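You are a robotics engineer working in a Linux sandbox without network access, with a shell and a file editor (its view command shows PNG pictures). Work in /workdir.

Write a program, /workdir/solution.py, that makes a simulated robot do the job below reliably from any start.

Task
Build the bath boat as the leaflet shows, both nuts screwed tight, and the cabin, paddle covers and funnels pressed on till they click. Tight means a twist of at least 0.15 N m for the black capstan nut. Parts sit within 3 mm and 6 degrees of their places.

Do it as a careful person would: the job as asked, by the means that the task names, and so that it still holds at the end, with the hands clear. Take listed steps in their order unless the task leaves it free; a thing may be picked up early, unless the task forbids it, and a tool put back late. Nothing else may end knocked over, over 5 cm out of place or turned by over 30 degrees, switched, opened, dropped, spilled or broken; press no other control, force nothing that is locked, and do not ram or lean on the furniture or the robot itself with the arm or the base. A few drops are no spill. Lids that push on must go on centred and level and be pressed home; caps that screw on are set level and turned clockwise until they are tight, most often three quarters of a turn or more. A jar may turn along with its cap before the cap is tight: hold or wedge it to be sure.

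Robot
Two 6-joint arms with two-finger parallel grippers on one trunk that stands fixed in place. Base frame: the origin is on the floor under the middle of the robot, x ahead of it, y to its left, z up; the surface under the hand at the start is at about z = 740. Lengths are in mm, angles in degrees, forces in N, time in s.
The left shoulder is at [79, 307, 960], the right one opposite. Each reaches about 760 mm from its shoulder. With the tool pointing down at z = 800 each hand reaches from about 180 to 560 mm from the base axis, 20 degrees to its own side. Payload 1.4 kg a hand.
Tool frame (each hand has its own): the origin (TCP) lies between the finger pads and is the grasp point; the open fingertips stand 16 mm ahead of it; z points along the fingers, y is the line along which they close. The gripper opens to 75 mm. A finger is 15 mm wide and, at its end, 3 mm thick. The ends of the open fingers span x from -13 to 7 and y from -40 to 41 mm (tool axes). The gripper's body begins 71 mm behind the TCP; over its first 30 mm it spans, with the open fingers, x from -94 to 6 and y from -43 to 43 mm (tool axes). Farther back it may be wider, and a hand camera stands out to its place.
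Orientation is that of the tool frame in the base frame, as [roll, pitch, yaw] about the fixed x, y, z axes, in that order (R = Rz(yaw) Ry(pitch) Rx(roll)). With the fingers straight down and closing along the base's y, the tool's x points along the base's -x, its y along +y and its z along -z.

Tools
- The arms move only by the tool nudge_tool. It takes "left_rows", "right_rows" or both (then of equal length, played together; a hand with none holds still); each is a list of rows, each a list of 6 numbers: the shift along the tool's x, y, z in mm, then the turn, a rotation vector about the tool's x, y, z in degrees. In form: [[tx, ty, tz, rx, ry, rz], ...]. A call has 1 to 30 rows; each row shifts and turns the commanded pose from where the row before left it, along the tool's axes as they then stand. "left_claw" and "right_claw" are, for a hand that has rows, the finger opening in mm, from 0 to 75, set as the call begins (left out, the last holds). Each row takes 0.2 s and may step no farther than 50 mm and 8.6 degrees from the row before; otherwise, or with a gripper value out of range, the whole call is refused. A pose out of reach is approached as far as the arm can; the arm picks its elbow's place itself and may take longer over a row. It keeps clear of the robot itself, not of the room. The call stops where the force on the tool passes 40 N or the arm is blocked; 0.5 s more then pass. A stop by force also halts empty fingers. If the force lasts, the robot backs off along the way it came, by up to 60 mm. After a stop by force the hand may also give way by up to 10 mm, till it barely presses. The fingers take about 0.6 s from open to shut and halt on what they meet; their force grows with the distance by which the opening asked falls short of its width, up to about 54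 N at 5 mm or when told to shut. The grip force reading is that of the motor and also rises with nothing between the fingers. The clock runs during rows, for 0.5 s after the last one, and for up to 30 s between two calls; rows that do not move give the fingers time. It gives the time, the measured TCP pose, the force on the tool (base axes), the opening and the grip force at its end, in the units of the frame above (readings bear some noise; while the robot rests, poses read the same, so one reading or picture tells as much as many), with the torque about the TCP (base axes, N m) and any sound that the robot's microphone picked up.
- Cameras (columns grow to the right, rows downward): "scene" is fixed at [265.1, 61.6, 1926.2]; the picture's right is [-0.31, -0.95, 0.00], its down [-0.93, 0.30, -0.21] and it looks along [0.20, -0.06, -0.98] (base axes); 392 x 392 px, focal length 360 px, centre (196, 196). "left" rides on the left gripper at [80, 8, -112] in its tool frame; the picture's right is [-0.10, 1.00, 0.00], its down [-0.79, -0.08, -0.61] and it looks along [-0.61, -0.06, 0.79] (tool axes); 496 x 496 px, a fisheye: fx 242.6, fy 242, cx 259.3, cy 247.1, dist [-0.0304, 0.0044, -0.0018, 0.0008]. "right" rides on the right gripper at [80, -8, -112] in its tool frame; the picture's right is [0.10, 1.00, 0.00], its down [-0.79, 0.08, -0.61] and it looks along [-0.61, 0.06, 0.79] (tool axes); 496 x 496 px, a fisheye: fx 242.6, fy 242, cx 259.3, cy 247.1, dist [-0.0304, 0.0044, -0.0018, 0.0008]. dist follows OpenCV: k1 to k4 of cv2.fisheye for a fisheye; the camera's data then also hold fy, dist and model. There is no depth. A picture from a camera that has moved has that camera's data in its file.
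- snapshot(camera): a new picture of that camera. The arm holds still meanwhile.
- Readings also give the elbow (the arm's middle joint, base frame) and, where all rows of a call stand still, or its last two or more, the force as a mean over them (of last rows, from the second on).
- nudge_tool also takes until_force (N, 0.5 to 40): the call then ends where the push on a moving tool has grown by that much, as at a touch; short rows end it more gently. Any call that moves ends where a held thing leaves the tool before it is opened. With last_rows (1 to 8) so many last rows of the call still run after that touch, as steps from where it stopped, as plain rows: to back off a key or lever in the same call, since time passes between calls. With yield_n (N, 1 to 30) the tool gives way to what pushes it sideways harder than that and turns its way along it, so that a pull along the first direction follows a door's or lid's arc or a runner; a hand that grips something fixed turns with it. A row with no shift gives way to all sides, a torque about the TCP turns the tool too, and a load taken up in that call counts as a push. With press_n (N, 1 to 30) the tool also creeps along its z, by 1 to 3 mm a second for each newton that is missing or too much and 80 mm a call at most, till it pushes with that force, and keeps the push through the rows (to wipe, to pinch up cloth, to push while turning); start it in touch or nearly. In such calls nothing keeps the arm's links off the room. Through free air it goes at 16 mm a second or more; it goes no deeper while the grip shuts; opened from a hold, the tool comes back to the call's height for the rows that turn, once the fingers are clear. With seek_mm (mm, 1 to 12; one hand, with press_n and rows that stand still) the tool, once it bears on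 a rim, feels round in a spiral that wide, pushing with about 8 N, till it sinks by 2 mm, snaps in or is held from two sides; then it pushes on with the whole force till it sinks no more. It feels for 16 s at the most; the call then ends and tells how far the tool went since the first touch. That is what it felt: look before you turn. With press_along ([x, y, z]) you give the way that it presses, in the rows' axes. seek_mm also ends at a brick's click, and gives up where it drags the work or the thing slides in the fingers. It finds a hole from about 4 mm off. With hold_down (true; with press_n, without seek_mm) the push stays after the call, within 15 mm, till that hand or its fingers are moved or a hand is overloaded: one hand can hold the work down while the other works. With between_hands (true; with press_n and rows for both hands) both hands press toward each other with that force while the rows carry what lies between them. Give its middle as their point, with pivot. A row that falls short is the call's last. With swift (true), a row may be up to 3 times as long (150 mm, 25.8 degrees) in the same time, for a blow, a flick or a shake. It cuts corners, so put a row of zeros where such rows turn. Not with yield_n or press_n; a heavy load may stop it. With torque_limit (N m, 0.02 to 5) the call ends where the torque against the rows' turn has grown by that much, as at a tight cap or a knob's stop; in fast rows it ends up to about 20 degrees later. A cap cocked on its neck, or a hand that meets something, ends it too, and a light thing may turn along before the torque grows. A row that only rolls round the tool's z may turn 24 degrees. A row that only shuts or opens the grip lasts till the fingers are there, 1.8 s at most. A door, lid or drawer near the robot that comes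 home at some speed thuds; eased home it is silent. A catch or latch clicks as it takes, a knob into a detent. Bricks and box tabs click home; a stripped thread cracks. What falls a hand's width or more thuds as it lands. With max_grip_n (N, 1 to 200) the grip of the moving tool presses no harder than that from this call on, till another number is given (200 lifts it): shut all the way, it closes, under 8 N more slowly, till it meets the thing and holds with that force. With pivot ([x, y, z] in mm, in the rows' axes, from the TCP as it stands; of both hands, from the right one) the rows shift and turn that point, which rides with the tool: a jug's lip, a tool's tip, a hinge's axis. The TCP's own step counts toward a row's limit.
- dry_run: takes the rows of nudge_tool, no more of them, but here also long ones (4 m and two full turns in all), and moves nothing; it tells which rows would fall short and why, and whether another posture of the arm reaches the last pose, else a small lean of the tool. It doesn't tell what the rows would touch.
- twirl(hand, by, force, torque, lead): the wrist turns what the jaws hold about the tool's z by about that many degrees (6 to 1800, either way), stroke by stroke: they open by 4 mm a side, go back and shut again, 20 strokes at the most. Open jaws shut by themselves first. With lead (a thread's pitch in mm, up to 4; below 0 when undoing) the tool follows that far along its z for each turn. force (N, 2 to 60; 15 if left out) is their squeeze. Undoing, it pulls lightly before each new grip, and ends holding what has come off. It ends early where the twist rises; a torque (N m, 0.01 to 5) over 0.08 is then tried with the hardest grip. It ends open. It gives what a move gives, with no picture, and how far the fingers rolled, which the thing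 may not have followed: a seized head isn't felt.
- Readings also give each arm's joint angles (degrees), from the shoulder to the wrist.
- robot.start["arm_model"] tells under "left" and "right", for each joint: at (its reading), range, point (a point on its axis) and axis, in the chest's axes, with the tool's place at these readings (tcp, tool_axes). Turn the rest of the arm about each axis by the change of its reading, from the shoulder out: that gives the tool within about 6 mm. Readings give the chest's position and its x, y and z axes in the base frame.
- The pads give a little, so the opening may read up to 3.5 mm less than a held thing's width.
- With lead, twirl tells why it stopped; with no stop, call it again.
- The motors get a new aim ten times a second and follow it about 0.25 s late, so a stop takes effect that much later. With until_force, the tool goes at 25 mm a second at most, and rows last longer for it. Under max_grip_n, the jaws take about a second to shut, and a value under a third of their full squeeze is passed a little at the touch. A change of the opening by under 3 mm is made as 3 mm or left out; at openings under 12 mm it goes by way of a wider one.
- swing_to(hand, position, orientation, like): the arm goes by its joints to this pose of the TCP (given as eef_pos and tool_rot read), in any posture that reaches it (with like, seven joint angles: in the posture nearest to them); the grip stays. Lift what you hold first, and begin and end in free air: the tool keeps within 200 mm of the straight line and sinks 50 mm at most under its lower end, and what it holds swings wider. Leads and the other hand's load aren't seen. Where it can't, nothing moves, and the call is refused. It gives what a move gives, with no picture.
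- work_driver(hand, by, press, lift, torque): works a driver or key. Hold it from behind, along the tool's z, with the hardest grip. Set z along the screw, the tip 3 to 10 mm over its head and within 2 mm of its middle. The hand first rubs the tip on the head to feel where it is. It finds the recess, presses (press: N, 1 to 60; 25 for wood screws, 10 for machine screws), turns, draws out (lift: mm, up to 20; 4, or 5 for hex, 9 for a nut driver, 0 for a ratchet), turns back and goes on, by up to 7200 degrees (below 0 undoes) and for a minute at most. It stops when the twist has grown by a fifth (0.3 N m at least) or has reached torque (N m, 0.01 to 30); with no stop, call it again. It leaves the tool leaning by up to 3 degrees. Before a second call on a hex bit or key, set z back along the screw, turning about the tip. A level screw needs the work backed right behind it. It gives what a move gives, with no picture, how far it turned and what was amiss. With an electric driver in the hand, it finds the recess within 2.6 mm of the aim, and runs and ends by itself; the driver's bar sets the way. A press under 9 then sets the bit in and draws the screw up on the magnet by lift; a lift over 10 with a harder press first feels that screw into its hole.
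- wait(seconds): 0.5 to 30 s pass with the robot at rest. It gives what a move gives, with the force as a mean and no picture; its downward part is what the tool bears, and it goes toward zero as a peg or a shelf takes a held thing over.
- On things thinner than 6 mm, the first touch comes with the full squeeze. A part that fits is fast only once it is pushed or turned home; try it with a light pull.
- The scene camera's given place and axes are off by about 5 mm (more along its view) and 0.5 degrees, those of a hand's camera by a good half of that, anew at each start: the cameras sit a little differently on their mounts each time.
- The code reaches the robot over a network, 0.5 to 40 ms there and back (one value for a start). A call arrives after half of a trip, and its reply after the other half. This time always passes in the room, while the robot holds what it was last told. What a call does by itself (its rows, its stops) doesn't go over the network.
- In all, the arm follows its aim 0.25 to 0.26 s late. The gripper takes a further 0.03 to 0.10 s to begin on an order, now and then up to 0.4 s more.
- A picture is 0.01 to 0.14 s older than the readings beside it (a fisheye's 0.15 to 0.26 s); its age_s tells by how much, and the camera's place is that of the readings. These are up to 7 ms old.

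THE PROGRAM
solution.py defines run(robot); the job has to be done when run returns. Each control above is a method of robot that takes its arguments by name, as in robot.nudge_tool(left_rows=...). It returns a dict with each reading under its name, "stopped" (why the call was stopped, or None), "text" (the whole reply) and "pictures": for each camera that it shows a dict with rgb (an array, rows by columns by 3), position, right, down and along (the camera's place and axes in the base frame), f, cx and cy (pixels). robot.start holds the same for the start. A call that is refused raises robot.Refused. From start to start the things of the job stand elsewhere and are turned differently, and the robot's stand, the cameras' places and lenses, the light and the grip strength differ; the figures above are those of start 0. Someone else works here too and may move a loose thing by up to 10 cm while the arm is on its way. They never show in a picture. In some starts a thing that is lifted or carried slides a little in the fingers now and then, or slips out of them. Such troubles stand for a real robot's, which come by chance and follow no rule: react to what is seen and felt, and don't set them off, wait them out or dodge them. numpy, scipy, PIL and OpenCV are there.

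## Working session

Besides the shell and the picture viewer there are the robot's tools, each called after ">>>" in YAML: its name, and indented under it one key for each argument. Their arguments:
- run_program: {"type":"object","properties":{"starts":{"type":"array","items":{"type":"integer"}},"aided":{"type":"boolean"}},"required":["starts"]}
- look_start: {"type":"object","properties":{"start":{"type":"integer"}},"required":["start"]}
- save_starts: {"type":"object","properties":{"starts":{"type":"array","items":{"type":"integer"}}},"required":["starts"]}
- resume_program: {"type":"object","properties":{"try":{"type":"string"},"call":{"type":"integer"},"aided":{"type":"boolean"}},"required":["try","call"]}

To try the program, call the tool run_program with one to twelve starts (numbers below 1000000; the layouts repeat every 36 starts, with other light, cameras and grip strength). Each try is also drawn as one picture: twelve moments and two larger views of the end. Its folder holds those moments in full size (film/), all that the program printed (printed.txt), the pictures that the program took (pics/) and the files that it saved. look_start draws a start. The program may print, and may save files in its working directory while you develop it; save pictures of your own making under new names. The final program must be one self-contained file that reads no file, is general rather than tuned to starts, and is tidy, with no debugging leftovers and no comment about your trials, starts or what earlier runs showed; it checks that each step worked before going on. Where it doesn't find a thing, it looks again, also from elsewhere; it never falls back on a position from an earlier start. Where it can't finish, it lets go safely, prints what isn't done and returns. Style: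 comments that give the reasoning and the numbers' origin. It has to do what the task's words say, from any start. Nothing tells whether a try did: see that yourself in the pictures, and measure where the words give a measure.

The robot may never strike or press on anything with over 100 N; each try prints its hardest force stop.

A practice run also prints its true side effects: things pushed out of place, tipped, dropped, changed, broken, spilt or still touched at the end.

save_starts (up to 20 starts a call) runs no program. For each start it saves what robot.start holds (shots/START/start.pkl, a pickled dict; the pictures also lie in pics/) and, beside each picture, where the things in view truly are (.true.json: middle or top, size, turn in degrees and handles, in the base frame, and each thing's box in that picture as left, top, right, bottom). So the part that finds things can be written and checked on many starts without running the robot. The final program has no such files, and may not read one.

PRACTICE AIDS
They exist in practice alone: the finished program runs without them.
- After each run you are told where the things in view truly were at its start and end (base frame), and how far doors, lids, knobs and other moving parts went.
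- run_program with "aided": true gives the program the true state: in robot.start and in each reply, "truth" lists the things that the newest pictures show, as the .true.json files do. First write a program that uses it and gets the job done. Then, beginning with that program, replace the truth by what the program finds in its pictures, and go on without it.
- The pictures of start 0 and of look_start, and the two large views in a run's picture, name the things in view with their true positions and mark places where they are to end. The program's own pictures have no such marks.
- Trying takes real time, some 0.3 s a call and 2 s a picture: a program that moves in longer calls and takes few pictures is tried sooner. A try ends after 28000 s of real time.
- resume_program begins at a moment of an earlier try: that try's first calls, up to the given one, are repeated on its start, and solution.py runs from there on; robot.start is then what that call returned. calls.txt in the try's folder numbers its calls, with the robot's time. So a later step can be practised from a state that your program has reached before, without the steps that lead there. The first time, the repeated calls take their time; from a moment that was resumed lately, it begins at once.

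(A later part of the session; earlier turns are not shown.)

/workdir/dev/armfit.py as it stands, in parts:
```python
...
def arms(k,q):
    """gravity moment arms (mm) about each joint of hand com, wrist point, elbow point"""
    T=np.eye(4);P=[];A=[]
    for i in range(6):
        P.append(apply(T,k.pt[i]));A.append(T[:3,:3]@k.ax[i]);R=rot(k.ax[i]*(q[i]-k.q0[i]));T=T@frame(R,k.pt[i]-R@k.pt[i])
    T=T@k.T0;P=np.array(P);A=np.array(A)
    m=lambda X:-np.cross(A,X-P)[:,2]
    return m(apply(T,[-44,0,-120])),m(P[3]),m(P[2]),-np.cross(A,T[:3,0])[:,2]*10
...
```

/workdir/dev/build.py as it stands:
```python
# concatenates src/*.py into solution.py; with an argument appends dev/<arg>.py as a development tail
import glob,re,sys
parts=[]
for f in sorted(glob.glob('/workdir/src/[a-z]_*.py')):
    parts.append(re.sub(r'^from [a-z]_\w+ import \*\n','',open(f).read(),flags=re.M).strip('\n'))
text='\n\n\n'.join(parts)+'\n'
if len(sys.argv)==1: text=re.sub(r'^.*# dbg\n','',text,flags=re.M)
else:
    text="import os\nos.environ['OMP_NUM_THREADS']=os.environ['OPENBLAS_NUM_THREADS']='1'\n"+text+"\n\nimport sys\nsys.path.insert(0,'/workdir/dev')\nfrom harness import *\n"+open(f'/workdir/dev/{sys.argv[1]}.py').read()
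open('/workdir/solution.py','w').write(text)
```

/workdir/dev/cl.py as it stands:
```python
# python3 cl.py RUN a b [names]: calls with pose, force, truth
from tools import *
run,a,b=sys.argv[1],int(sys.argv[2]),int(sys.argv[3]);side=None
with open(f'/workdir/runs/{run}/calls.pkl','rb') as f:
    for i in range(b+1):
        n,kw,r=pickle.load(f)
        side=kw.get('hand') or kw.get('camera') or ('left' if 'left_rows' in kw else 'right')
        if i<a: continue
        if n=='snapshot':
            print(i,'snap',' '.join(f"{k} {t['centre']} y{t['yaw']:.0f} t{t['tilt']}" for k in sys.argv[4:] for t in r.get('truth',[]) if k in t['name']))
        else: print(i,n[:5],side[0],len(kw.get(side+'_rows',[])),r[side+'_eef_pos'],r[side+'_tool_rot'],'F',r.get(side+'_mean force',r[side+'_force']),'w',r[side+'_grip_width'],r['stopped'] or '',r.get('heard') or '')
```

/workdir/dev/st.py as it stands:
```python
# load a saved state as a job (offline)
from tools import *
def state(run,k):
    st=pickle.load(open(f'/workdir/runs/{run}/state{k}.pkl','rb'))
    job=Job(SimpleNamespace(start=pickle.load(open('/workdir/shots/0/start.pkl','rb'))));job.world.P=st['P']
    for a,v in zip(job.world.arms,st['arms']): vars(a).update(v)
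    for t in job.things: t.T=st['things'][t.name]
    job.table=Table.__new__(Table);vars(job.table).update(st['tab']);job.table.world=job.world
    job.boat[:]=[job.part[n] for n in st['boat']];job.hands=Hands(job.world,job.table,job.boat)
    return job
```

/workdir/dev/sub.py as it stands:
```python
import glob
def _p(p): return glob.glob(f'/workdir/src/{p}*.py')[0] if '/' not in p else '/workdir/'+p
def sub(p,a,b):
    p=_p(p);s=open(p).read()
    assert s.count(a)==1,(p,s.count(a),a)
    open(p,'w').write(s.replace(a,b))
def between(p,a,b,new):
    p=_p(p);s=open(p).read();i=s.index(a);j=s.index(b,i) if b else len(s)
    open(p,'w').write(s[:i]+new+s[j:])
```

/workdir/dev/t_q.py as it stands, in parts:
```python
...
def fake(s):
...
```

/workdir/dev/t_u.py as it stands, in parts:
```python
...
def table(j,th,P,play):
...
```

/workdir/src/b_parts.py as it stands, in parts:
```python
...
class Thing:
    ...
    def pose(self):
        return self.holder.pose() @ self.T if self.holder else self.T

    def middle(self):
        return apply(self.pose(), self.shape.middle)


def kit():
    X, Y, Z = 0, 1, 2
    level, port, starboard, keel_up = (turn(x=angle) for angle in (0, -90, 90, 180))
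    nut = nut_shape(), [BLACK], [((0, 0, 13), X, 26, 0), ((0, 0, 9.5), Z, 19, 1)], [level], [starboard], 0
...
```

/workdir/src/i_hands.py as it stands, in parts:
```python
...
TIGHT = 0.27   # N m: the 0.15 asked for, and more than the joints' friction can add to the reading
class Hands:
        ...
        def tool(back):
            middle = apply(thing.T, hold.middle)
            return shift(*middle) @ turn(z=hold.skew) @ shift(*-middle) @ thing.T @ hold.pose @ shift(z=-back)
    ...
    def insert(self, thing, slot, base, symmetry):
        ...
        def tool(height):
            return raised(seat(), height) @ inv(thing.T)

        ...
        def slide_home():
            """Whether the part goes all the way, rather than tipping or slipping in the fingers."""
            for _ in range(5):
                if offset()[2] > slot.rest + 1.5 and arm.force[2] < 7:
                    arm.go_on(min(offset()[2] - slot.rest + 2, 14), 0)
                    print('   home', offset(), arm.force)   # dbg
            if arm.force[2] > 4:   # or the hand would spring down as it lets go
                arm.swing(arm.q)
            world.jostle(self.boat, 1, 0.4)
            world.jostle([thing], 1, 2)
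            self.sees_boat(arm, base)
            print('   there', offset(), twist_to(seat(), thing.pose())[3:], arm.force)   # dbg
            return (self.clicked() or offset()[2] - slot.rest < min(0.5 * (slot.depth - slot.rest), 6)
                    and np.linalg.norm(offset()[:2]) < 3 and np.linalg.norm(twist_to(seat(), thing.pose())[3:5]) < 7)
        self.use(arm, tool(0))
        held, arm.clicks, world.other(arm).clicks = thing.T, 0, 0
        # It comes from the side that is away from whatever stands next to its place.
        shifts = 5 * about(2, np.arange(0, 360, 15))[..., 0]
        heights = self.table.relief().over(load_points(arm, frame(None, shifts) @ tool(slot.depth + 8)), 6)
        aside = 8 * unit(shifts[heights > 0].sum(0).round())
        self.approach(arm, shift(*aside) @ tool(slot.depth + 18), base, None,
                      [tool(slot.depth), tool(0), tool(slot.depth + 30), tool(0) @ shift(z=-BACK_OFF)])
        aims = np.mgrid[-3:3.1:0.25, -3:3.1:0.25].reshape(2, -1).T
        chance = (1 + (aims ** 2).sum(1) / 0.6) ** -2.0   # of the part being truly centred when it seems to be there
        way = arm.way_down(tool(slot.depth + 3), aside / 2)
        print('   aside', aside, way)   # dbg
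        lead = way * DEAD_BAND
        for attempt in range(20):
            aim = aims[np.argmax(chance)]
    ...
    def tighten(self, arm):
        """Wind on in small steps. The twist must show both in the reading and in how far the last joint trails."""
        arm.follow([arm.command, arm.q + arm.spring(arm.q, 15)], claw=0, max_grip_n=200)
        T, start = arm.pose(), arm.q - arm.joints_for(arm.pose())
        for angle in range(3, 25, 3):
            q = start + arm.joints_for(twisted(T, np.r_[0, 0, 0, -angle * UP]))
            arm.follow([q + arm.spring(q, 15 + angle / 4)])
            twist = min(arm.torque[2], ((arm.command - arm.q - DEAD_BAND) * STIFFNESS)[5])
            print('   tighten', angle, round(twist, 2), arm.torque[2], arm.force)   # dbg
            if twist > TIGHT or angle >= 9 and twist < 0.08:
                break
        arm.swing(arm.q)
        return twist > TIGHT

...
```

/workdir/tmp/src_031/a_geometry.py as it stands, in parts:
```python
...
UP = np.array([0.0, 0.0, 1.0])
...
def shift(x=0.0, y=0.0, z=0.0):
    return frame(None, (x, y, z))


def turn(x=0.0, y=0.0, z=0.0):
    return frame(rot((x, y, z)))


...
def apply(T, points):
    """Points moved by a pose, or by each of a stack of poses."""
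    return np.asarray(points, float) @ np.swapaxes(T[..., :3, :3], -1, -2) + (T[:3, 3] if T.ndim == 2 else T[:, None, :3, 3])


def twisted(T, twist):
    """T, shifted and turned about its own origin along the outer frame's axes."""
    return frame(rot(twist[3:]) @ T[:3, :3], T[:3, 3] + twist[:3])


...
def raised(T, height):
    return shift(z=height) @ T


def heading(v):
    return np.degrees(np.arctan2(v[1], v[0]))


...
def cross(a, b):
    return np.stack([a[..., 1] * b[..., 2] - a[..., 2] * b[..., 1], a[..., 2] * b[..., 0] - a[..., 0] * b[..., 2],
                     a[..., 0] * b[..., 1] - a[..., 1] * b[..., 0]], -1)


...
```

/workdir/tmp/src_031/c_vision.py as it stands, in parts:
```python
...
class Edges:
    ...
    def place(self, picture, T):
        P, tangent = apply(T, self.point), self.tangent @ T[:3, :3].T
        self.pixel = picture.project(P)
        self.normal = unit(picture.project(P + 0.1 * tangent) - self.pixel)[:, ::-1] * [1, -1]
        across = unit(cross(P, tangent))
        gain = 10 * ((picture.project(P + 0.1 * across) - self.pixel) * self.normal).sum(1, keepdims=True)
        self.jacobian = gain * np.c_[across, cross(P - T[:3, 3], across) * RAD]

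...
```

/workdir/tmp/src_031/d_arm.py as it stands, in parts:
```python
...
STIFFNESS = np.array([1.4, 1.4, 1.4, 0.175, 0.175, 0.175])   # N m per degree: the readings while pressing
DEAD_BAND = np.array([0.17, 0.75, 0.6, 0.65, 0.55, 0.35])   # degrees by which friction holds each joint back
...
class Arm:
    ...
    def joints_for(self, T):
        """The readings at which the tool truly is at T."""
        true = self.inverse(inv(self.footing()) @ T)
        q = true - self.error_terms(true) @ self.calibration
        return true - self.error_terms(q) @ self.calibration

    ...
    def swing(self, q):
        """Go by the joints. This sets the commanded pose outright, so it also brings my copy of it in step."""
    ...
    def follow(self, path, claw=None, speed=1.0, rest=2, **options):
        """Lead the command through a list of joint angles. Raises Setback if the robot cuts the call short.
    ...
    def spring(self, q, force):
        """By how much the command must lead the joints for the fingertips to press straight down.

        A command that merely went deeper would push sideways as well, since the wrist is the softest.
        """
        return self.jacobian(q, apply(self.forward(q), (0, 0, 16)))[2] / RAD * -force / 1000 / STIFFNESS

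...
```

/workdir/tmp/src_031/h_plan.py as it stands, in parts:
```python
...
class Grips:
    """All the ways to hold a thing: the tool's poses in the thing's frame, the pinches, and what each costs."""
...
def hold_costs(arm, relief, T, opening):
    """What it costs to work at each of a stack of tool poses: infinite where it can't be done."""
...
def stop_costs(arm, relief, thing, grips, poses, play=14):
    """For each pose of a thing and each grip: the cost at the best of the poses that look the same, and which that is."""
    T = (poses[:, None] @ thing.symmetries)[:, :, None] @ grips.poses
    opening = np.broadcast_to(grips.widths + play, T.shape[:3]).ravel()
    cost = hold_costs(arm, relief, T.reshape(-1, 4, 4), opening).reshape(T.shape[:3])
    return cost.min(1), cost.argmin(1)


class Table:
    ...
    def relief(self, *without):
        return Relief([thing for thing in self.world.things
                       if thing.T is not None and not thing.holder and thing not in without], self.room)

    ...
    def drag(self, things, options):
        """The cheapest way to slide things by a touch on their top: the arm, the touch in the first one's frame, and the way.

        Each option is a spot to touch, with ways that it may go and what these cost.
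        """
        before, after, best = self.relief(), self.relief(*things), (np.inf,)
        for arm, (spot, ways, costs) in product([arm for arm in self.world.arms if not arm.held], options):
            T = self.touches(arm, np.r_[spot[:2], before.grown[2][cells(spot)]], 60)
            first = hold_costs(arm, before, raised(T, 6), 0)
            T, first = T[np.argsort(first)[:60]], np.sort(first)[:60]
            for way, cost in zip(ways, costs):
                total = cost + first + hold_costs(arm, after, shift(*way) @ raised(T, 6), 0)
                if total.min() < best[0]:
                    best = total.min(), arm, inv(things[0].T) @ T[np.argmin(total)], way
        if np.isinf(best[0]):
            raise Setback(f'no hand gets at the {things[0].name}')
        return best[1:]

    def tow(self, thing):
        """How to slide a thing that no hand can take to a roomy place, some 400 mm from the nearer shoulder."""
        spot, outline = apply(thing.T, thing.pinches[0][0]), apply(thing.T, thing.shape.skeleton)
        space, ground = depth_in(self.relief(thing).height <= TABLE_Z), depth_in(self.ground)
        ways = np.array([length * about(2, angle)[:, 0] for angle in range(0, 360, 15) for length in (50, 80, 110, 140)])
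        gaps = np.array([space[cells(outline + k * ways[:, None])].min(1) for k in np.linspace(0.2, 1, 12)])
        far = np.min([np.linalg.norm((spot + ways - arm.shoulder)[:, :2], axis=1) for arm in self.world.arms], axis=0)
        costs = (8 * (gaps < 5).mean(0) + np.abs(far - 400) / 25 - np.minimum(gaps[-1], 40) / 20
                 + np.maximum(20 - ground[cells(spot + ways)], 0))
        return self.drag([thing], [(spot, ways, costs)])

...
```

```bash
cd /workdir && dev/lg 031_17 7 "see|hover|down" | cut -c1-150 | tail -26; dev/lg 031_49 7 "see|hover|down|stopped" | cut -c1-130 | tail -42
```

```text
 aside [-0 0 0] [1 1 1 -1 1 -1]
 home [-0.8 -0.1 7.4] [-0.1 0.5 1.8]
 there [0.1 -0.2 7.4] [-3.2 2.2 0.2] [-0.1 0.5 1.8]
 misfit 2 [-0 0.1 6.8 -1.1 0.5 0]
 screw right 130 180 3.066122332269675 6.779807164755766
 misfit 2 [-0 0.8 5 1.7 1.2 0]
 screw right 130 180 3.059855400627553 5.021607648159829
 stroke 179 [0.8 1.2 0.4] [-0.08, -0.13, -0.03] 25.1 [-2 3.2 -3.1] [-0.9 0.6 -0.6]
 stroke 180 [2.1 0.5 0.5] [-0.16, 0.08, 0.04] 25.1 [-1.5 3 0.4] [-0.9 0.5 -0.6]
 stroke 180 [0.3 2 1.5] [-0.18, -0.01, -0.02] 25.1 [-0.9 2.3 -1.2] [-0.8 0 -0.6]
 stroke 180 [2.3 2.1 -0.2] [-0.25, 0.03, -0.02] 25.1 [-1.7 2.7 -0.2] [-1.1 0.3 -0.6]
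 stroke 180 [4 1.6 -0.5] [-0.19, 0.01, 0.07] 25.1 [-1.5 2.8 -0.6] [-1.3 0.2 -0.6]
 stroke 180 [1 0.3 0.4] [-0.12, -0.09, 0.02] 25.1 [-1.6 1.9 -2.6] [-1.5 0.3 -0.6]
 stroke 179 [1.9 0 0.2] [-0.08, -0.17, -0.01] 25.1 [0.2 3 -2] [-1.6 0.4 -0.6]
 stroke 180 [1 1.9 0.2] [-0.15, -0.02, 0.05] 25.1 [3.3 0 -1.4] [-3 -1.4 -0.6]
 stroke 180 [2.5 0.2 0.1] [-0.18, -0.01, 0.0] 25.1 [-1.6 0.7 -1.6] [-6.2 -2.2 -0.6]
 stroke 180 [1.7 0.7 0.3] [-0.08, -0.11, 0.01] 25.1 [-3.2 1 0.2] [-6 -2 -0.6]
 stroke 180 [0.9 2 1.5] [-0.24, 0.09, 0.0] 25.1 [-2.6 2.1 -0.3] [-5 -1.4 -0.6]
 stroke 180 [2.3 0.6 -0.7] [0.08, 0.08, -0.03] 25.1 [-1.6 1.1 -0.9] [-4.5 -1.2 -0.6]
 #507 {'stopped': 'stopped in row 3 (right hand): the torque grew by the amount asked; the commanded pose is n
 tighten 3 0.2 0.2 [0.6 -0.1 15.6]
 tighten 6 0.3 0.3 [0.6 -1.3 15.7]
 stroke 9 [1.4 0.4 4.9] [0.07, 0.1, -0.01] 24.7 [0.2 -0.2 -1.8] [-4.7 0.2 -0.6]
 misfit 1 [0.2 -0.1 -0 -0.9 0.6 -0]
 TRUE second nut [0.6 -0.1 0] yaw -162.0 tilt 0 hull [393.0, -18.0, 770.0] -76.0
 cpu 8
== 7 second nut call 496
 pick second nut left at [468 390] lean 10 w 26 skew 0 cost 0.2 call 496
 held: span 26.1 pinch [-0.1 -0.2 7.9] planned [-0 0 8] turned [-0.2 -0.7 -0.1]
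 insert second nut lean 11 call 507
 vantage 13 [41 125] 0.9 320 158
 aside [-0 0 0] [-1 1 1 -1 -1 1]
 home [0.6 -2.4 7] [-0.6 -0.3 2.3]
 there [-0.5 0.1 3.8] [2.4 -5.9 -0.6] [-0.6 -0.3 2.3]
 misfit 2 [0.2 -0.3 6.9 -1.8 0.3 -0]
 screw right 135 180 3.0530806586787445 6.947138377276588
 stroke 180 [3.1 1.9 0.7] [-0.2, 0.15, 0.05] 25.0 [-0.8 -0.1 -4.4] [-0.4 1.4 -0.6]
 stroke 179 [-0.5 -0.4 -0.5] [-0.03, -0.05, 0.01] 25.0 [0.3 4.3 -0.4] [0.1 1.7 -0.6]
 stroke 179 [2.3 0.7 -1.4] [-0.08, 0.04, 0.03] 25.0 [-0.3 -0.2 -3.1] [-2.7 -0.4 -0.6]
 stroke 179 [0.4 1.2 0.3] [-0.14, 0.14, 0.03] 25.0 [-1.1 2.5 -0.3] [-2.8 -0.5 -0.6]
 stroke 179 [-0.6 0.6 -0.3] [0.04, -0.03, 0.04] 25.0 [0.5 3.4 0.6] [-4 -0.9 -0.6]
 stroke 179 [2.2 0.9 0.3] [-0.04, -0.12, 0.0] 25.0 [-0.2 2.1 1.1] [-7 -3 -0.6]
 stroke 180 [0.9 0.6 -1.8] [0.02, -0.01, 0.06] 25.0 [0.6 -4.4 -0.5] [-7 -4.4 -0.6]
 stroke 179 [2.5 1.6 1.3] [-0.25, 0.13, 0.02] 25.0 [-3.8 1.3 -1.4] [-7 -0.8 -0.6]
 stroke 180 [0.2 -0.4 0.2] [-0.17, -0.01, 0.02] 25.0 [3.2 2.4 -0.5] [-7 0.5 -0.6]
 stroke 180 [1.3 0.1 -0.3] [-0.01, 0.02, 0.0] 25.0 [3.6 -3 -0.5] [-7 -2.7 -0.6]
 stroke 180 [1.6 0.7 0.3] [-0.03, -0.04, 0.03] 25.0 [0.8 -3.6 -0.5] [-7 -1.1 -0.6]
 stroke 180 [1.7 0.7 -1.6] [-0.09, -0.06, 0.02] 24.6 [3.1 -0.2 0.3] [-7 0.8 -0.6]
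 tighten 3 0.22 0.22 [0.5 0.1 16]
 tighten 6 0.46 0.46 [-0.1 -0.3 16.2]
 stroke 6 [-2.7 -0.8 2.4] [0.09, -0.14, 0.04] 24.6 [4.8 2.9 1.8] [-7 -1 -0.6]
 misfit 1 [-0.1 -0.5 -0.6 -1.8 -0.6 -0]
 TRUE second nut [0.2 0.5 0] yaw 160.0 tilt 0 hull [423.0, 19.0, 770.0] -75.0
 cpu 12
```

```bash
cd /workdir && grep -h "tighten" runs/03*/log.txt runs/029*/log.txt | awk '{print $3}' | sort -n | tail -5 | tr '\n' ' '; dev/lg 031_17 7 | grep -B3 -A3 SETBACK | cut -c1-120; ls -la runs/031_start17/calls.pkl
```

```text
0.35 0.35 0.39 0.4 0.46  misfit 2 [-0 0.1 6.8 -1.1 0.5 0]
 screw right 130 180 3.066122332269675 6.779807164755766
 #422 see r deck 1.21/417 hull! 0.00/0
 SETBACK a finger has come down on top of the second nut
 #431 see r deck 1.26/474 hull! 0.00/0 nut 1.11/132
 #433 see r deck 1.20/467 hull! 0.00/0 nut 1.04/133
 misfit 2 [-0 0.8 5 1.7 1.2 0]
-rw-r--r-- 1 agent agent 135179848 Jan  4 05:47 runs/031_start17/calls.pkl
```

```bash
cd /workdir/dev && export OMP_NUM_THREADS=1 && python3 cl.py 031_start17 421 440 nut 2>&1 | cut -c1-200 | sed -E 's/nut \[3[0-9][0-9].0, [0-9]+.0, 795.0\] y-?[0-9]+ t0//'; python3 lk.py 031_start17 422 435 half=250 N=480 cols=2 fing=1
```

```text
421 nudge r 8 [416.0, -109.1, 857.7] [179.8, 2.4, -52.1] F [-0.74, -0.67, 0.3] w 45.2  
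422 snap nut [410.0, -106.0, 802.0] y125 t0 
423 nudge r 4 [418.6, -106.8, 839.2] [178.9, 2.4, -51.5] F [0.01, -0.75, 0.64] w 45.2  
424 nudge r 3 [412.8, -108.6, 834.4] [178.2, 2.5, -51.1] F [2.18, 1.08, -0.38] w 45.2  
425 nudge r 3 [415.6, -106.7, 841.6] [179.7, 2.4, -51.1] F [0.36, 0.38, -0.56] w 45.2  
426 nudge r 5 [419.3, -102.9, 826.1] [-179.8, 2.2, -50.8] F [-0.52, 0.75, 9.37] w 45.2  
427 swing r 0 [419.2, -103.1, 826.7] [-179.8, 2.1, -50.9] F [-0.1, 1.4, 2.3] w 45.2  
428 nudge r 2 [419.6, -103.0, 826.8] [-179.7, 2.1, -50.9] F [0.3, -0.08, 0.5] w 57.0  
429 nudge r 6 [416.8, -106.4, 852.6] [179.2, 2.2, -51.0] F [0.38, -0.05, -0.73] w 57.0  
430 nudge r 9 [383.3, -77.1, 871.4] [-177.1, -12.3, -63.4] F [-0.74, -0.85, -0.01] w 74.9  
431 snap nut [410.0, -106.0, 802.0] y125 t0 
432 nudge r 12 [411.4, -102.4, 888.0] [173.4, 13.7, -66.0] F [-2.1, -0.9, -0.67] w 74.9  
433 snap nut [410.0, -106.0, 802.0] y125 t0 
434 nudge r 10 [407.2, -111.4, 841.4] [177.3, 3.1, -51.9] F [1.81, 1.16, 0.05] w 44.1  
435 snap nut [410.0, -106.0, 802.0] y125 t0 
436 nudge r 3 [406.6, -109.2, 833.7] [178.8, 2.5, -50.4] F [1.62, 0.86, -0.06] w 44.1  
437 nudge r 3 [410.7, -114.4, 837.6] [178.3, 2.3, -51.3] F [-2.2, -0.67, -0.02] w 44.1  
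438 nudge r 3 [408.8, -109.8, 833.1] [178.5, 2.2, -50.6] F [0.5, -0.02, 0.89] w 44.1  
439 nudge r 4 [410.0, -111.4, 812.6] [178.5, 2.2, -50.7] F [0.12, 0.37, 0.64] w 44.1  
440 nudge r 3 [411.1, -112.3, 810.5] [178.5, 2.2, -50.9] F [-0.44, 0.11, 0.98] w 44.1  
```

View /workdir/tmp/m.png

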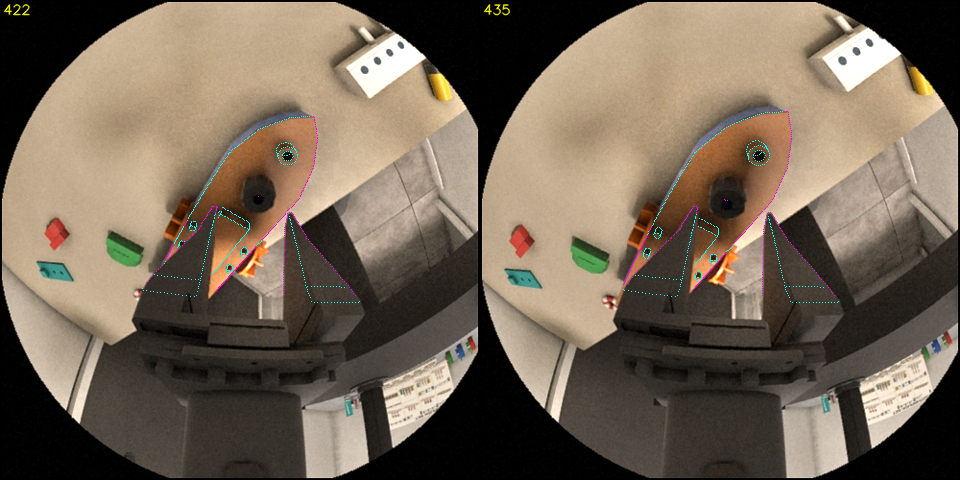

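```bash
cd /workdir && for x in "031_17 9" "031_19 9" "031_5 9"; do dev/lg $x "see|home|pushed|held|put |pick" | cut -c1-110 | awk 'NR<=9 || /SETBACK|insert|aside/' ; done; dev/lg 031_49 4 "see|home|pushed|hover|down" | cut -c1-130
```

```text
== 9 green cover call 588
 insert green cover lean 20 call 599
 vantage 80 [138 430] 0.85 274 152
 aside [-7.7 -2 0] [1 1 1 -1 1 -1]
 hover [0 0] [5.4 -8.7 27.6] [-0.7 -2.1 -0.2] [-1.8 -0.4 7.7]
 SETBACK something is in the way of the green cover
 insert green cover lean 10 call 632
 vantage 47 [108 353] 0.95 268 143
 aside [-7.7 -2 0] [1 1 1 -1 1 1]
== 9 green cover call 655
 insert green cover lean 21 call 682
 vantage 80 [102 210] 0.93 304 160
 aside [-7.7 -2 0] [-1 1 1 -1 -1 1]
 SETBACK something is in the way of the green cover
 insert green cover lean 20 call 690
 vantage 80 [102 265] 0.92 304 160
 aside [-7.7 -2 0] [-1 1 1 -1 -1 1]
 hover [0 0] [-1.3 -0.1 1.8] [-0.2 -0.4 0.2] [-0.2 0.1 0.5]
== 9 green cover call 547
 insert green cover lean 20 call 575
 vantage 80 [124 354] 0.94 244 171
 aside [-7.9 -1.2 0] [-1 1 1 -1 -1 1]
 hover [0 0] [-0.8 -1.3 0.4] [0.1 -2.4 0.5] [-0.1 0 0.9]
 hover [0 0] [0.1 -0.4 4.2] [0.1 -0.4 -0] [-0.1 0.5 0.6]
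 down [0.8 0.3 0.7] [-0.6 -0.1 3.2]
 hover [0 0.2] [-1.3 -0 0.4] [-0.1 -0.1 -0.2] [0.6 0.7 0.6]
 hover [0 0.2] [-0.4 0.2 4.1] [0.1 0.1 -0] [-0 0.2 0.9]
 SETBACK the green cover does not go on
 insert green cover lean 19 call 654
 aside [-8 -0.8 0] [-1 1 1 -1 -1 1]
== 4 ballast bar call 189
 pick ballast bar right at [304 -74] lean 0 w 17.6 skew 0 cost 0.1 call 189
 held: span 17.9 pinch [-0.9 -0 6.9] planned [0 0 8] turned [0 -0.9 0.2]
 insert ballast bar lean 1 call 200
 vantage 56 [12 724] 1.0 352 185
 aside [-0 -8 0] [1 1 1 -1 1 -1]
 there [0.6 1.1 0.9] [-1.9 -0.8 -0] [-0.2 -0.3 1.8]
 misfit 2 [0.6 -1.4 2.2 -4.6 -0.1 0.7]
 misfit 3 [0.3 -0.9 1.5 -5 0.2 0.6]
 misfit 4 [0.4 -1 1.5 -5.6 0.1 0.5]
 misfit 5 [0.6 -1 1.8 -6 -0.7 0.5]
 SETBACK the ballast bar does not sit right
 pick ballast bar right at [399 -27] lean 6 w 17.6 skew 0 cost 0.1 call 255
 held: span 17.6 pinch [0.5 -0 8.6] planned [0 0 8] turned [-0.1 0.3 0.4]
 insert ballast bar lean 0 call 266
 vantage 57 [20 721] 0.99 373 173
 aside [1.7 -7.8 0] [1 1 1 -1 1 -1]
 there [0.3 0.2 -0.3] [-0.1 0 -0.1] [-0.8 -0.6 -0.6]
 misfit 2 [0.2 -0.2 -0.6 -0.1 -0.2 0.5]
 TRUE ballast bar [0.2 -0.2 0.4] yaw 1.0 tilt 0 hull [406.0, 18.0, 770.0] -85.0
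 cpu 9
```

```bash
cd /workdir && dev/lg 031_5 9 "see|pushed|put |pick" | cut -c1-90 | sed -n '3,42p'; cd dev; export OMP_NUM_THREADS=1; python3 cl.py 031_start17 599 610 green 2>&1 | cut -c1-150;  python3 cl.py 031_start19 682 690 green 2>&1 | cut -c1-150
```

```text
 held: span 55.1 pinch [-0 0.3 11.9] planned [0 0 11] turned [-0 -0.1 -0.1]
 insert green cover lean 20 call 575
 vantage 80 [124 354] 0.94 244 171
 aside [-7.9 -1.2 0] [-1 1 1 -1 -1 1]
 hover [0 0] [-0.8 -1.3 0.4] [0.1 -2.4 0.5] [-0.1 0 0.9]
 hover [0 0] [0.1 -0.4 4.2] [0.1 -0.4 -0] [-0.1 0.5 0.6]
 down [0.8 0.3 0.7] [-0.6 -0.1 3.2]
 hover [0 0.2] [-1.3 -0 0.4] [-0.1 -0.1 -0.2] [0.6 0.7 0.6]
 hover [0 0.2] [-0.4 0.2 4.1] [0.1 0.1 -0] [-0 0.2 0.9]
 down [0.4 0.6 1.3] [-0.4 -0.1 4.7]
 hover [0.2 0.2] [0.3 1.8 3.9] [-0 0.1 0] [-0.5 0.3 0.8]
 hover [0.2 0.2] [-0.6 -0.8 2.8] [-0.3 0.1 -0.2] [-0.2 0.1 0.5]
 hover [0.2 0.2] [0.3 0.7 2.4] [-0 -0.1 -0.1] [-0.3 -0.2 0.8]
 down [1 0.1 1.6] [-0.7 0.3 5]
 hover [0 0] [-0.7 -1.4 1.6] [-0.2 0.4 -0.1] [-0.6 -0.6 0.5]
 hover [0 0] [1.2 0.9 4.3] [0.2 -0.4 -0] [-0.1 0.5 0.8]
 hover [0 0] [0.6 1.9 4.5] [0 0 -0.1] [0.2 0.7 0.5]
 hover [0 0] [0.2 1.8 3.1] [0.3 -0.3 -0.1] [-0.2 0.2 0.7]
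 hover [0 0] [-0.1 -0.2 1.2] [0 0.1 -0] [-0.4 0.1 0.5]
 down [0.3 -0.4 0.4] [-0.1 0.3 2.3]
 hover [0.5 0] [-0.3 0.5 0.5] [0.1 0.3 0.3] [-0.7 0 0.5]
 down [0.1 0.5 0.1] [-0.5 -0.2 1.4]
 hover [0.8 0] [0.5 -0.9 3.6] [-0.1 0.3 -0] [0.2 -0 0.6]
 down [1.1 -0.5 0.2] [-1.9 -0.7 2.6]
 hover [0.8 0] [1.1 -0.7 4.1] [-0.1 -0 -0.1] [-0 0.2 0.8]
 down [1.9 -0.3 2.2] [-0.5 0 5.7]
 hover [0.5 0.2] [0.9 1 3.4] [0.1 -0.1 0.1] [-0.1 0 0.5]
 down [1 0.6 0.9] [-0.5 -0.3 5.3]
 hover [-0.8 -0.5] [0.2 -0.7 5.3] [-0 -0.2 -0] [-0.3 -0 0.6]
 down [0.9 -0.5 -0.1] [-0.7 -0.2 2.1]
 hover [-0.8 -0.5] [-2 0.8 1.6] [-0.1 0.1 -0.1] [-0.1 0.3 0.2]
 hover [-0.8 -0.5] [-1 -0.1 4] [0.3 0.1 0] [-0.1 0.1 0.6]
 down [0.4 0.6 2.1] [-0.3 0.6 5.8]
 hover [0.5 0.2] [0.6 0.8 4.2] [0.1 -0.3 0.1] [-0.3 0.4 0.4]
 down [1.1 0.8 2.1] [-0.7 -0.9 7.2]
 SETBACK the green cover does not go on
 insert green cover lean 19 call 654
 vantage 80 [103 351] 0.94 244 171
 aside [-8 -0.8 0] [-1 1 1 -1 -1 1]
 hover [0 0] [-1.2 -2.2 2.9] [-0.3 -0 0.2] [-0.2 -0.1 0.6]
599 snap green [474.0, 106.0, 787.0] y-168 t0
600 nudge l 30 [358.1, -41.9, 845.0] [179.7, 21.1, -167.2] F [0.87, -0.36, 0.74] w 55.9  
601 nudge r 30 [410.3, -218.7, 872.1] [139.7, -51.6, 107.6] F [1.8, -0.2, -0.5] w 74.9  
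602 nudge r 8 [384.8, -208.5, 847.8] [148.0, -65.6, 98.4] F [-0.43, -0.35, 1.1] w 74.9  
603 snap green [358.0, -40.0, 830.0] y-77 t1
604 snap green [358.0, -40.0, 830.0] y-77 t1
605 nudge l 10 [363.1, -42.6, 842.4] [179.9, 20.5, -167.1] F [-1.82, -0.39, 7.65] w 55.9  
606 snap green [361.0, -43.0, 828.0] y-76 t5
607 snap green [361.0, -43.0, 828.0] y-76 t5
608 nudge l 10 [365.4, -40.8, 842.0] [179.7, 19.5, -167.2] F [-1.66, 0.32, 10.13] w 55.5  
609 nudge r 30 [343.2, -330.8, 1014.5] [170.4, 12.8, 156.6] F [-2.3, 0.5, -1.5] w 74.9  
610 nudge r 7 [297.0, -347.2, 1050.4] [179.2, 13.8, 167.5] F [1.32, 0.12, 1.26] w 74.9  
682 snap green [470.0, -267.0, 783.0] y0 t0
683 nudge r 29 [346.1, -18.8, 845.0] [179.2, 22.0, -170.5] F [0.28, -0.23, 1.0] w 55.2  
684 nudge l 25 [336.1, 129.5, 871.2] [-115.1, -43.3, -158.1] F [0.16, 0.46, 1.07] w 75.0  
685 snap green [345.0, -23.0, 829.0] y-79 t1
686 snap green [345.0, -23.0, 829.0] y-79 t1
687 nudge r 10 [354.9, -14.8, 843.3] [179.5, 22.3, -170.5] F [-2.88, -1.29, 11.75] w 55.2  
688 nudge l 29 [301.8, 343.8, 1049.3] [-178.6, 13.6, -167.5] F [1.46, -0.06, 0.9] w 75.0  
689 swing r 0 [355.9, -13.8, 845.0] [179.5, 22.8, -170.4] F [-1.3, -0.2, 1.4] w 55.2  
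690 nudge r 6 [349.3, -17.8, 869.8] [-179.7, 21.8, -169.9] F [0.39, -0.1, -1.42] w 55.2  
```

```bash
cd /workdir && cat > dev/e9.py <<'EOF'
from sub import sub, between
sub('i_hands', "        # It comes from the side that is away from whatever stands next to its place.\n",
   "        # It comes from the side that is away from whatever stands next to its place, and low enough not to land on that.\n")
sub('i_hands', "shift(*aside) @ tool(slot.depth + 18), base", "shift(*aside) @ tool(slot.depth + (11 if aside.any() else 18)), base")
between('i_hands', "        for angle in range(3, 25, 3):\n", "        arm.swing(arm.q)\n        return twist", '''        angle = twist = 0.0
        while twist <= TIGHT and angle < (9 if twist < 0.08 else 24):
            angle += 3 if twist < 0.17 else 1.5   # a tight nut takes up to 0.08 N m more with each degree
            q = start + arm.joints_for(twisted(T, np.r_[0, 0, 0, -angle * UP]))
            arm.follow([q + arm.spring(q, 15 + angle / 4)])
            twist = min(arm.torque[2], ((arm.command - arm.q - DEAD_BAND) * STIFFNESS)[5])
            print('   tighten', angle, round(twist, 2), arm.torque[2], arm.force)   # dbg
''')
sub('h_plan', '''        before, after, best = self.relief(), self.relief(*things), (np.inf,)
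''', '''        before, after, best = self.relief(), self.relief(*things), (np.inf,)
        axle = things[0].axle()
''')
sub('h_plan', '''            first = hold_costs(arm, before, raised(T, 6), 0)
''', '''            first = hold_costs(arm, before, raised(T, 6), 0)
            # What can roll stays under the fingertips only if their edge lies level across it, and it goes lengthwise.
            first += 4 * np.abs(T[:, :3, 0] @ axle) + 40 * np.abs(T[:, 2, 0]) * axle.any()
''')
sub('h_plan', "total = cost + first + hold_costs(arm, after, shift(*way) @ raised(T, 6), 0)\n",
 "total = cost + first + hold_costs(arm, after, shift(*way) @ raised(T, 6), 0)\n                total += np.linalg.norm(np.cross(way, axle)) / 2\n")
sub('h_plan', "for angle in range(0, 360, 15) for length in (50, 80, 110, 140)])", "for angle in range(0, 360, 10) for length in (50, 80, 110, 140)])")
sub('h_plan', "spot, outline = apply(thing.T, thing.pinches[0][0]), apply(thing.T, thing.shape.skeleton)",
   "spot = thing.middle() if thing.axle().any() else apply(thing.T, thing.pinches[0][0])\n        outline = apply(thing.T, thing.shape.skeleton)")
sub('b_parts', '''        return apply(self.pose(), self.shape.middle)
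''', '''        return apply(self.pose(), self.shape.middle)

    def axle(self):
        """The direction about which it can roll as it lies; zero if it can't."""
        return self.T[:3, 2] * (not self.folds and abs(self.T[2, 2]) < 0.5)
''')
EOF
cd dev && python3 e9.py && cd .. && export OMP_NUM_THREADS=1 && (python3 dev/t_q.py 0 8 11 > tmp/q1.txt 2>&1 & ALL=1 python3 dev/t_q.py 16 > tmp/q2.txt 2>&1; wait); cat tmp/q1.txt tmp/q2.txt | cut -c1-600; python3 dev/build.py tail_steps && rm -rf tmp/src_032 && cp -r src tmp/src_032; du -sh runs; df -h /workdir | tail -1
```

```text
0: (457,-67,124)->(410,24,78)|deck R30>30w36 R10>10w30 |funn TOWr35(-24,138) R41>50w21 R10>10w21  132s 0
8: (579,13,-78)->(402,-12,-84)|deck TOWl40(-140,0) L30>30w30 L0>0w30 |cabi R0>0w34 R40>50w36 R10>10w39  41s 0
11: (464,-104,45)->(394,12,84)|rudd R2>2 L32>32 L32>50 |deck R30>30w36 R10>10w30 |cabi R10>10w34 R40>50w36 R10>10w39 |cove TOWl50(-90,107) L30>30w56  69s 0
16: (511,143,101)->(394,-60,114)|clr nut R0>0w26 |hull L10>10w4 |rudd R32>32 R37>45 |whee R40>42 |bar L0>0w18 |deck L20>20w36 L10>10w30 |nut R0>0w26 |nut L0>0w26 |cabi R30>30w34 L40>50w36 |cove L20>20w56 |cove L20>20w56 |roof L30>30w20 L10>10w20 |funn R30>30w21 R40>50w21 |funn TOWl55(-107,90) L30>30w21 R50>40w21 |whee R0>0w31 |ring L0>0 R10>10 |mast R50>50  174s 0
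8.0G	runs
/dev/vda        252G   10G   72G  13% /
```

```bash
cd /workdir && grep -h -A4 " drag" runs/031_start0/log.txt runs/031_start19/log.txt | grep -v "see\|sigh" | cut -c1-130; grep -h "found at" runs/031_start0/log.txt; cd dev; export OMP_NUM_THREADS=1; cat > t1.py <<'EOF'
from st import *
from t_q import fake
for j,n in ((state('031_start16',11),'first funnel'),(fake(16),'first funnel'),(fake(16),'second funnel'),(state('031_start0',11),'second funnel')):
  th=j.part[n];g=Grips(th);print(th.middle().round(),heading(th.T[:,2]).round())
  tw=[t for t in j.things if 'funnel' in t.name]
  for name,rel in (('all',j.table.relief(th,j.part['wheels'],j.part['deck'],j.part['rudder'])),('notwin',j.table.relief(*tw,j.part['wheels'],j.part['deck'],j.part['rudder'])),('none',j.table.relief(*j.things))):
    arm=j.world.arms[1];o=[]
    for skew in (0,12,-12,24,-24,36,-36):
        T = shift(*th.middle()) @ turn(z=skew) @ shift(*-th.middle()) @ th.T
        c=stop_costs(arm,rel,th,g,T[None],14+abs(skew)/3)[0][0];o.append((round(c.min(),1)))
    print(name,arm.side,np.array(o).tolist())
EOF
python3 t1.py
```

```text
 drag rudder [ 765. -342.  745.] 25 right touch [ 3.  9. 42.] lean 50 way [-135.  -36.    0.] call 118
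 find rudder call 129
--
 drag deck [ 686. -103.  750.] -103 right touch [-5.  5. 20.] lean 35 way [-140.    0.    0.] call 279
 find deck call 290
[703. -22. 750.] 41.0
all right [4.1, inf, inf, inf, inf, inf, 4.7]
notwin right [4.1, inf, inf, inf, inf, inf, 4.0]
none right [4.1, inf, 3.0, inf, 3.0, inf, 4.0]
[616. -63. 750.] -138.0
all right [1.0, 1.0, 1.0, 1.0, 1.0, 1.7, 1.0]
notwin right [1.0, 1.0, 1.0, 1.0, 1.0, 1.7, 1.0]
none right [1.0, 1.0, 1.0, 1.0, 1.0, 1.7, 1.0]
[701. -26. 750.] -42.0
all right [inf, inf, inf, inf, inf, inf, inf]
notwin right [inf, inf, inf, inf, inf, inf, inf]
none right [inf, inf, inf, inf, inf, inf, inf]
[ 649. -596.  750.] -29.0
all right [2.3, 2.5, inf, 2.5, inf, inf, inf]
notwin right [2.3, 2.5, inf, 2.5, inf, inf, inf]
none right [1.8, 1.8, 1.9, 2.5, 2.7, inf, 2.8]
```

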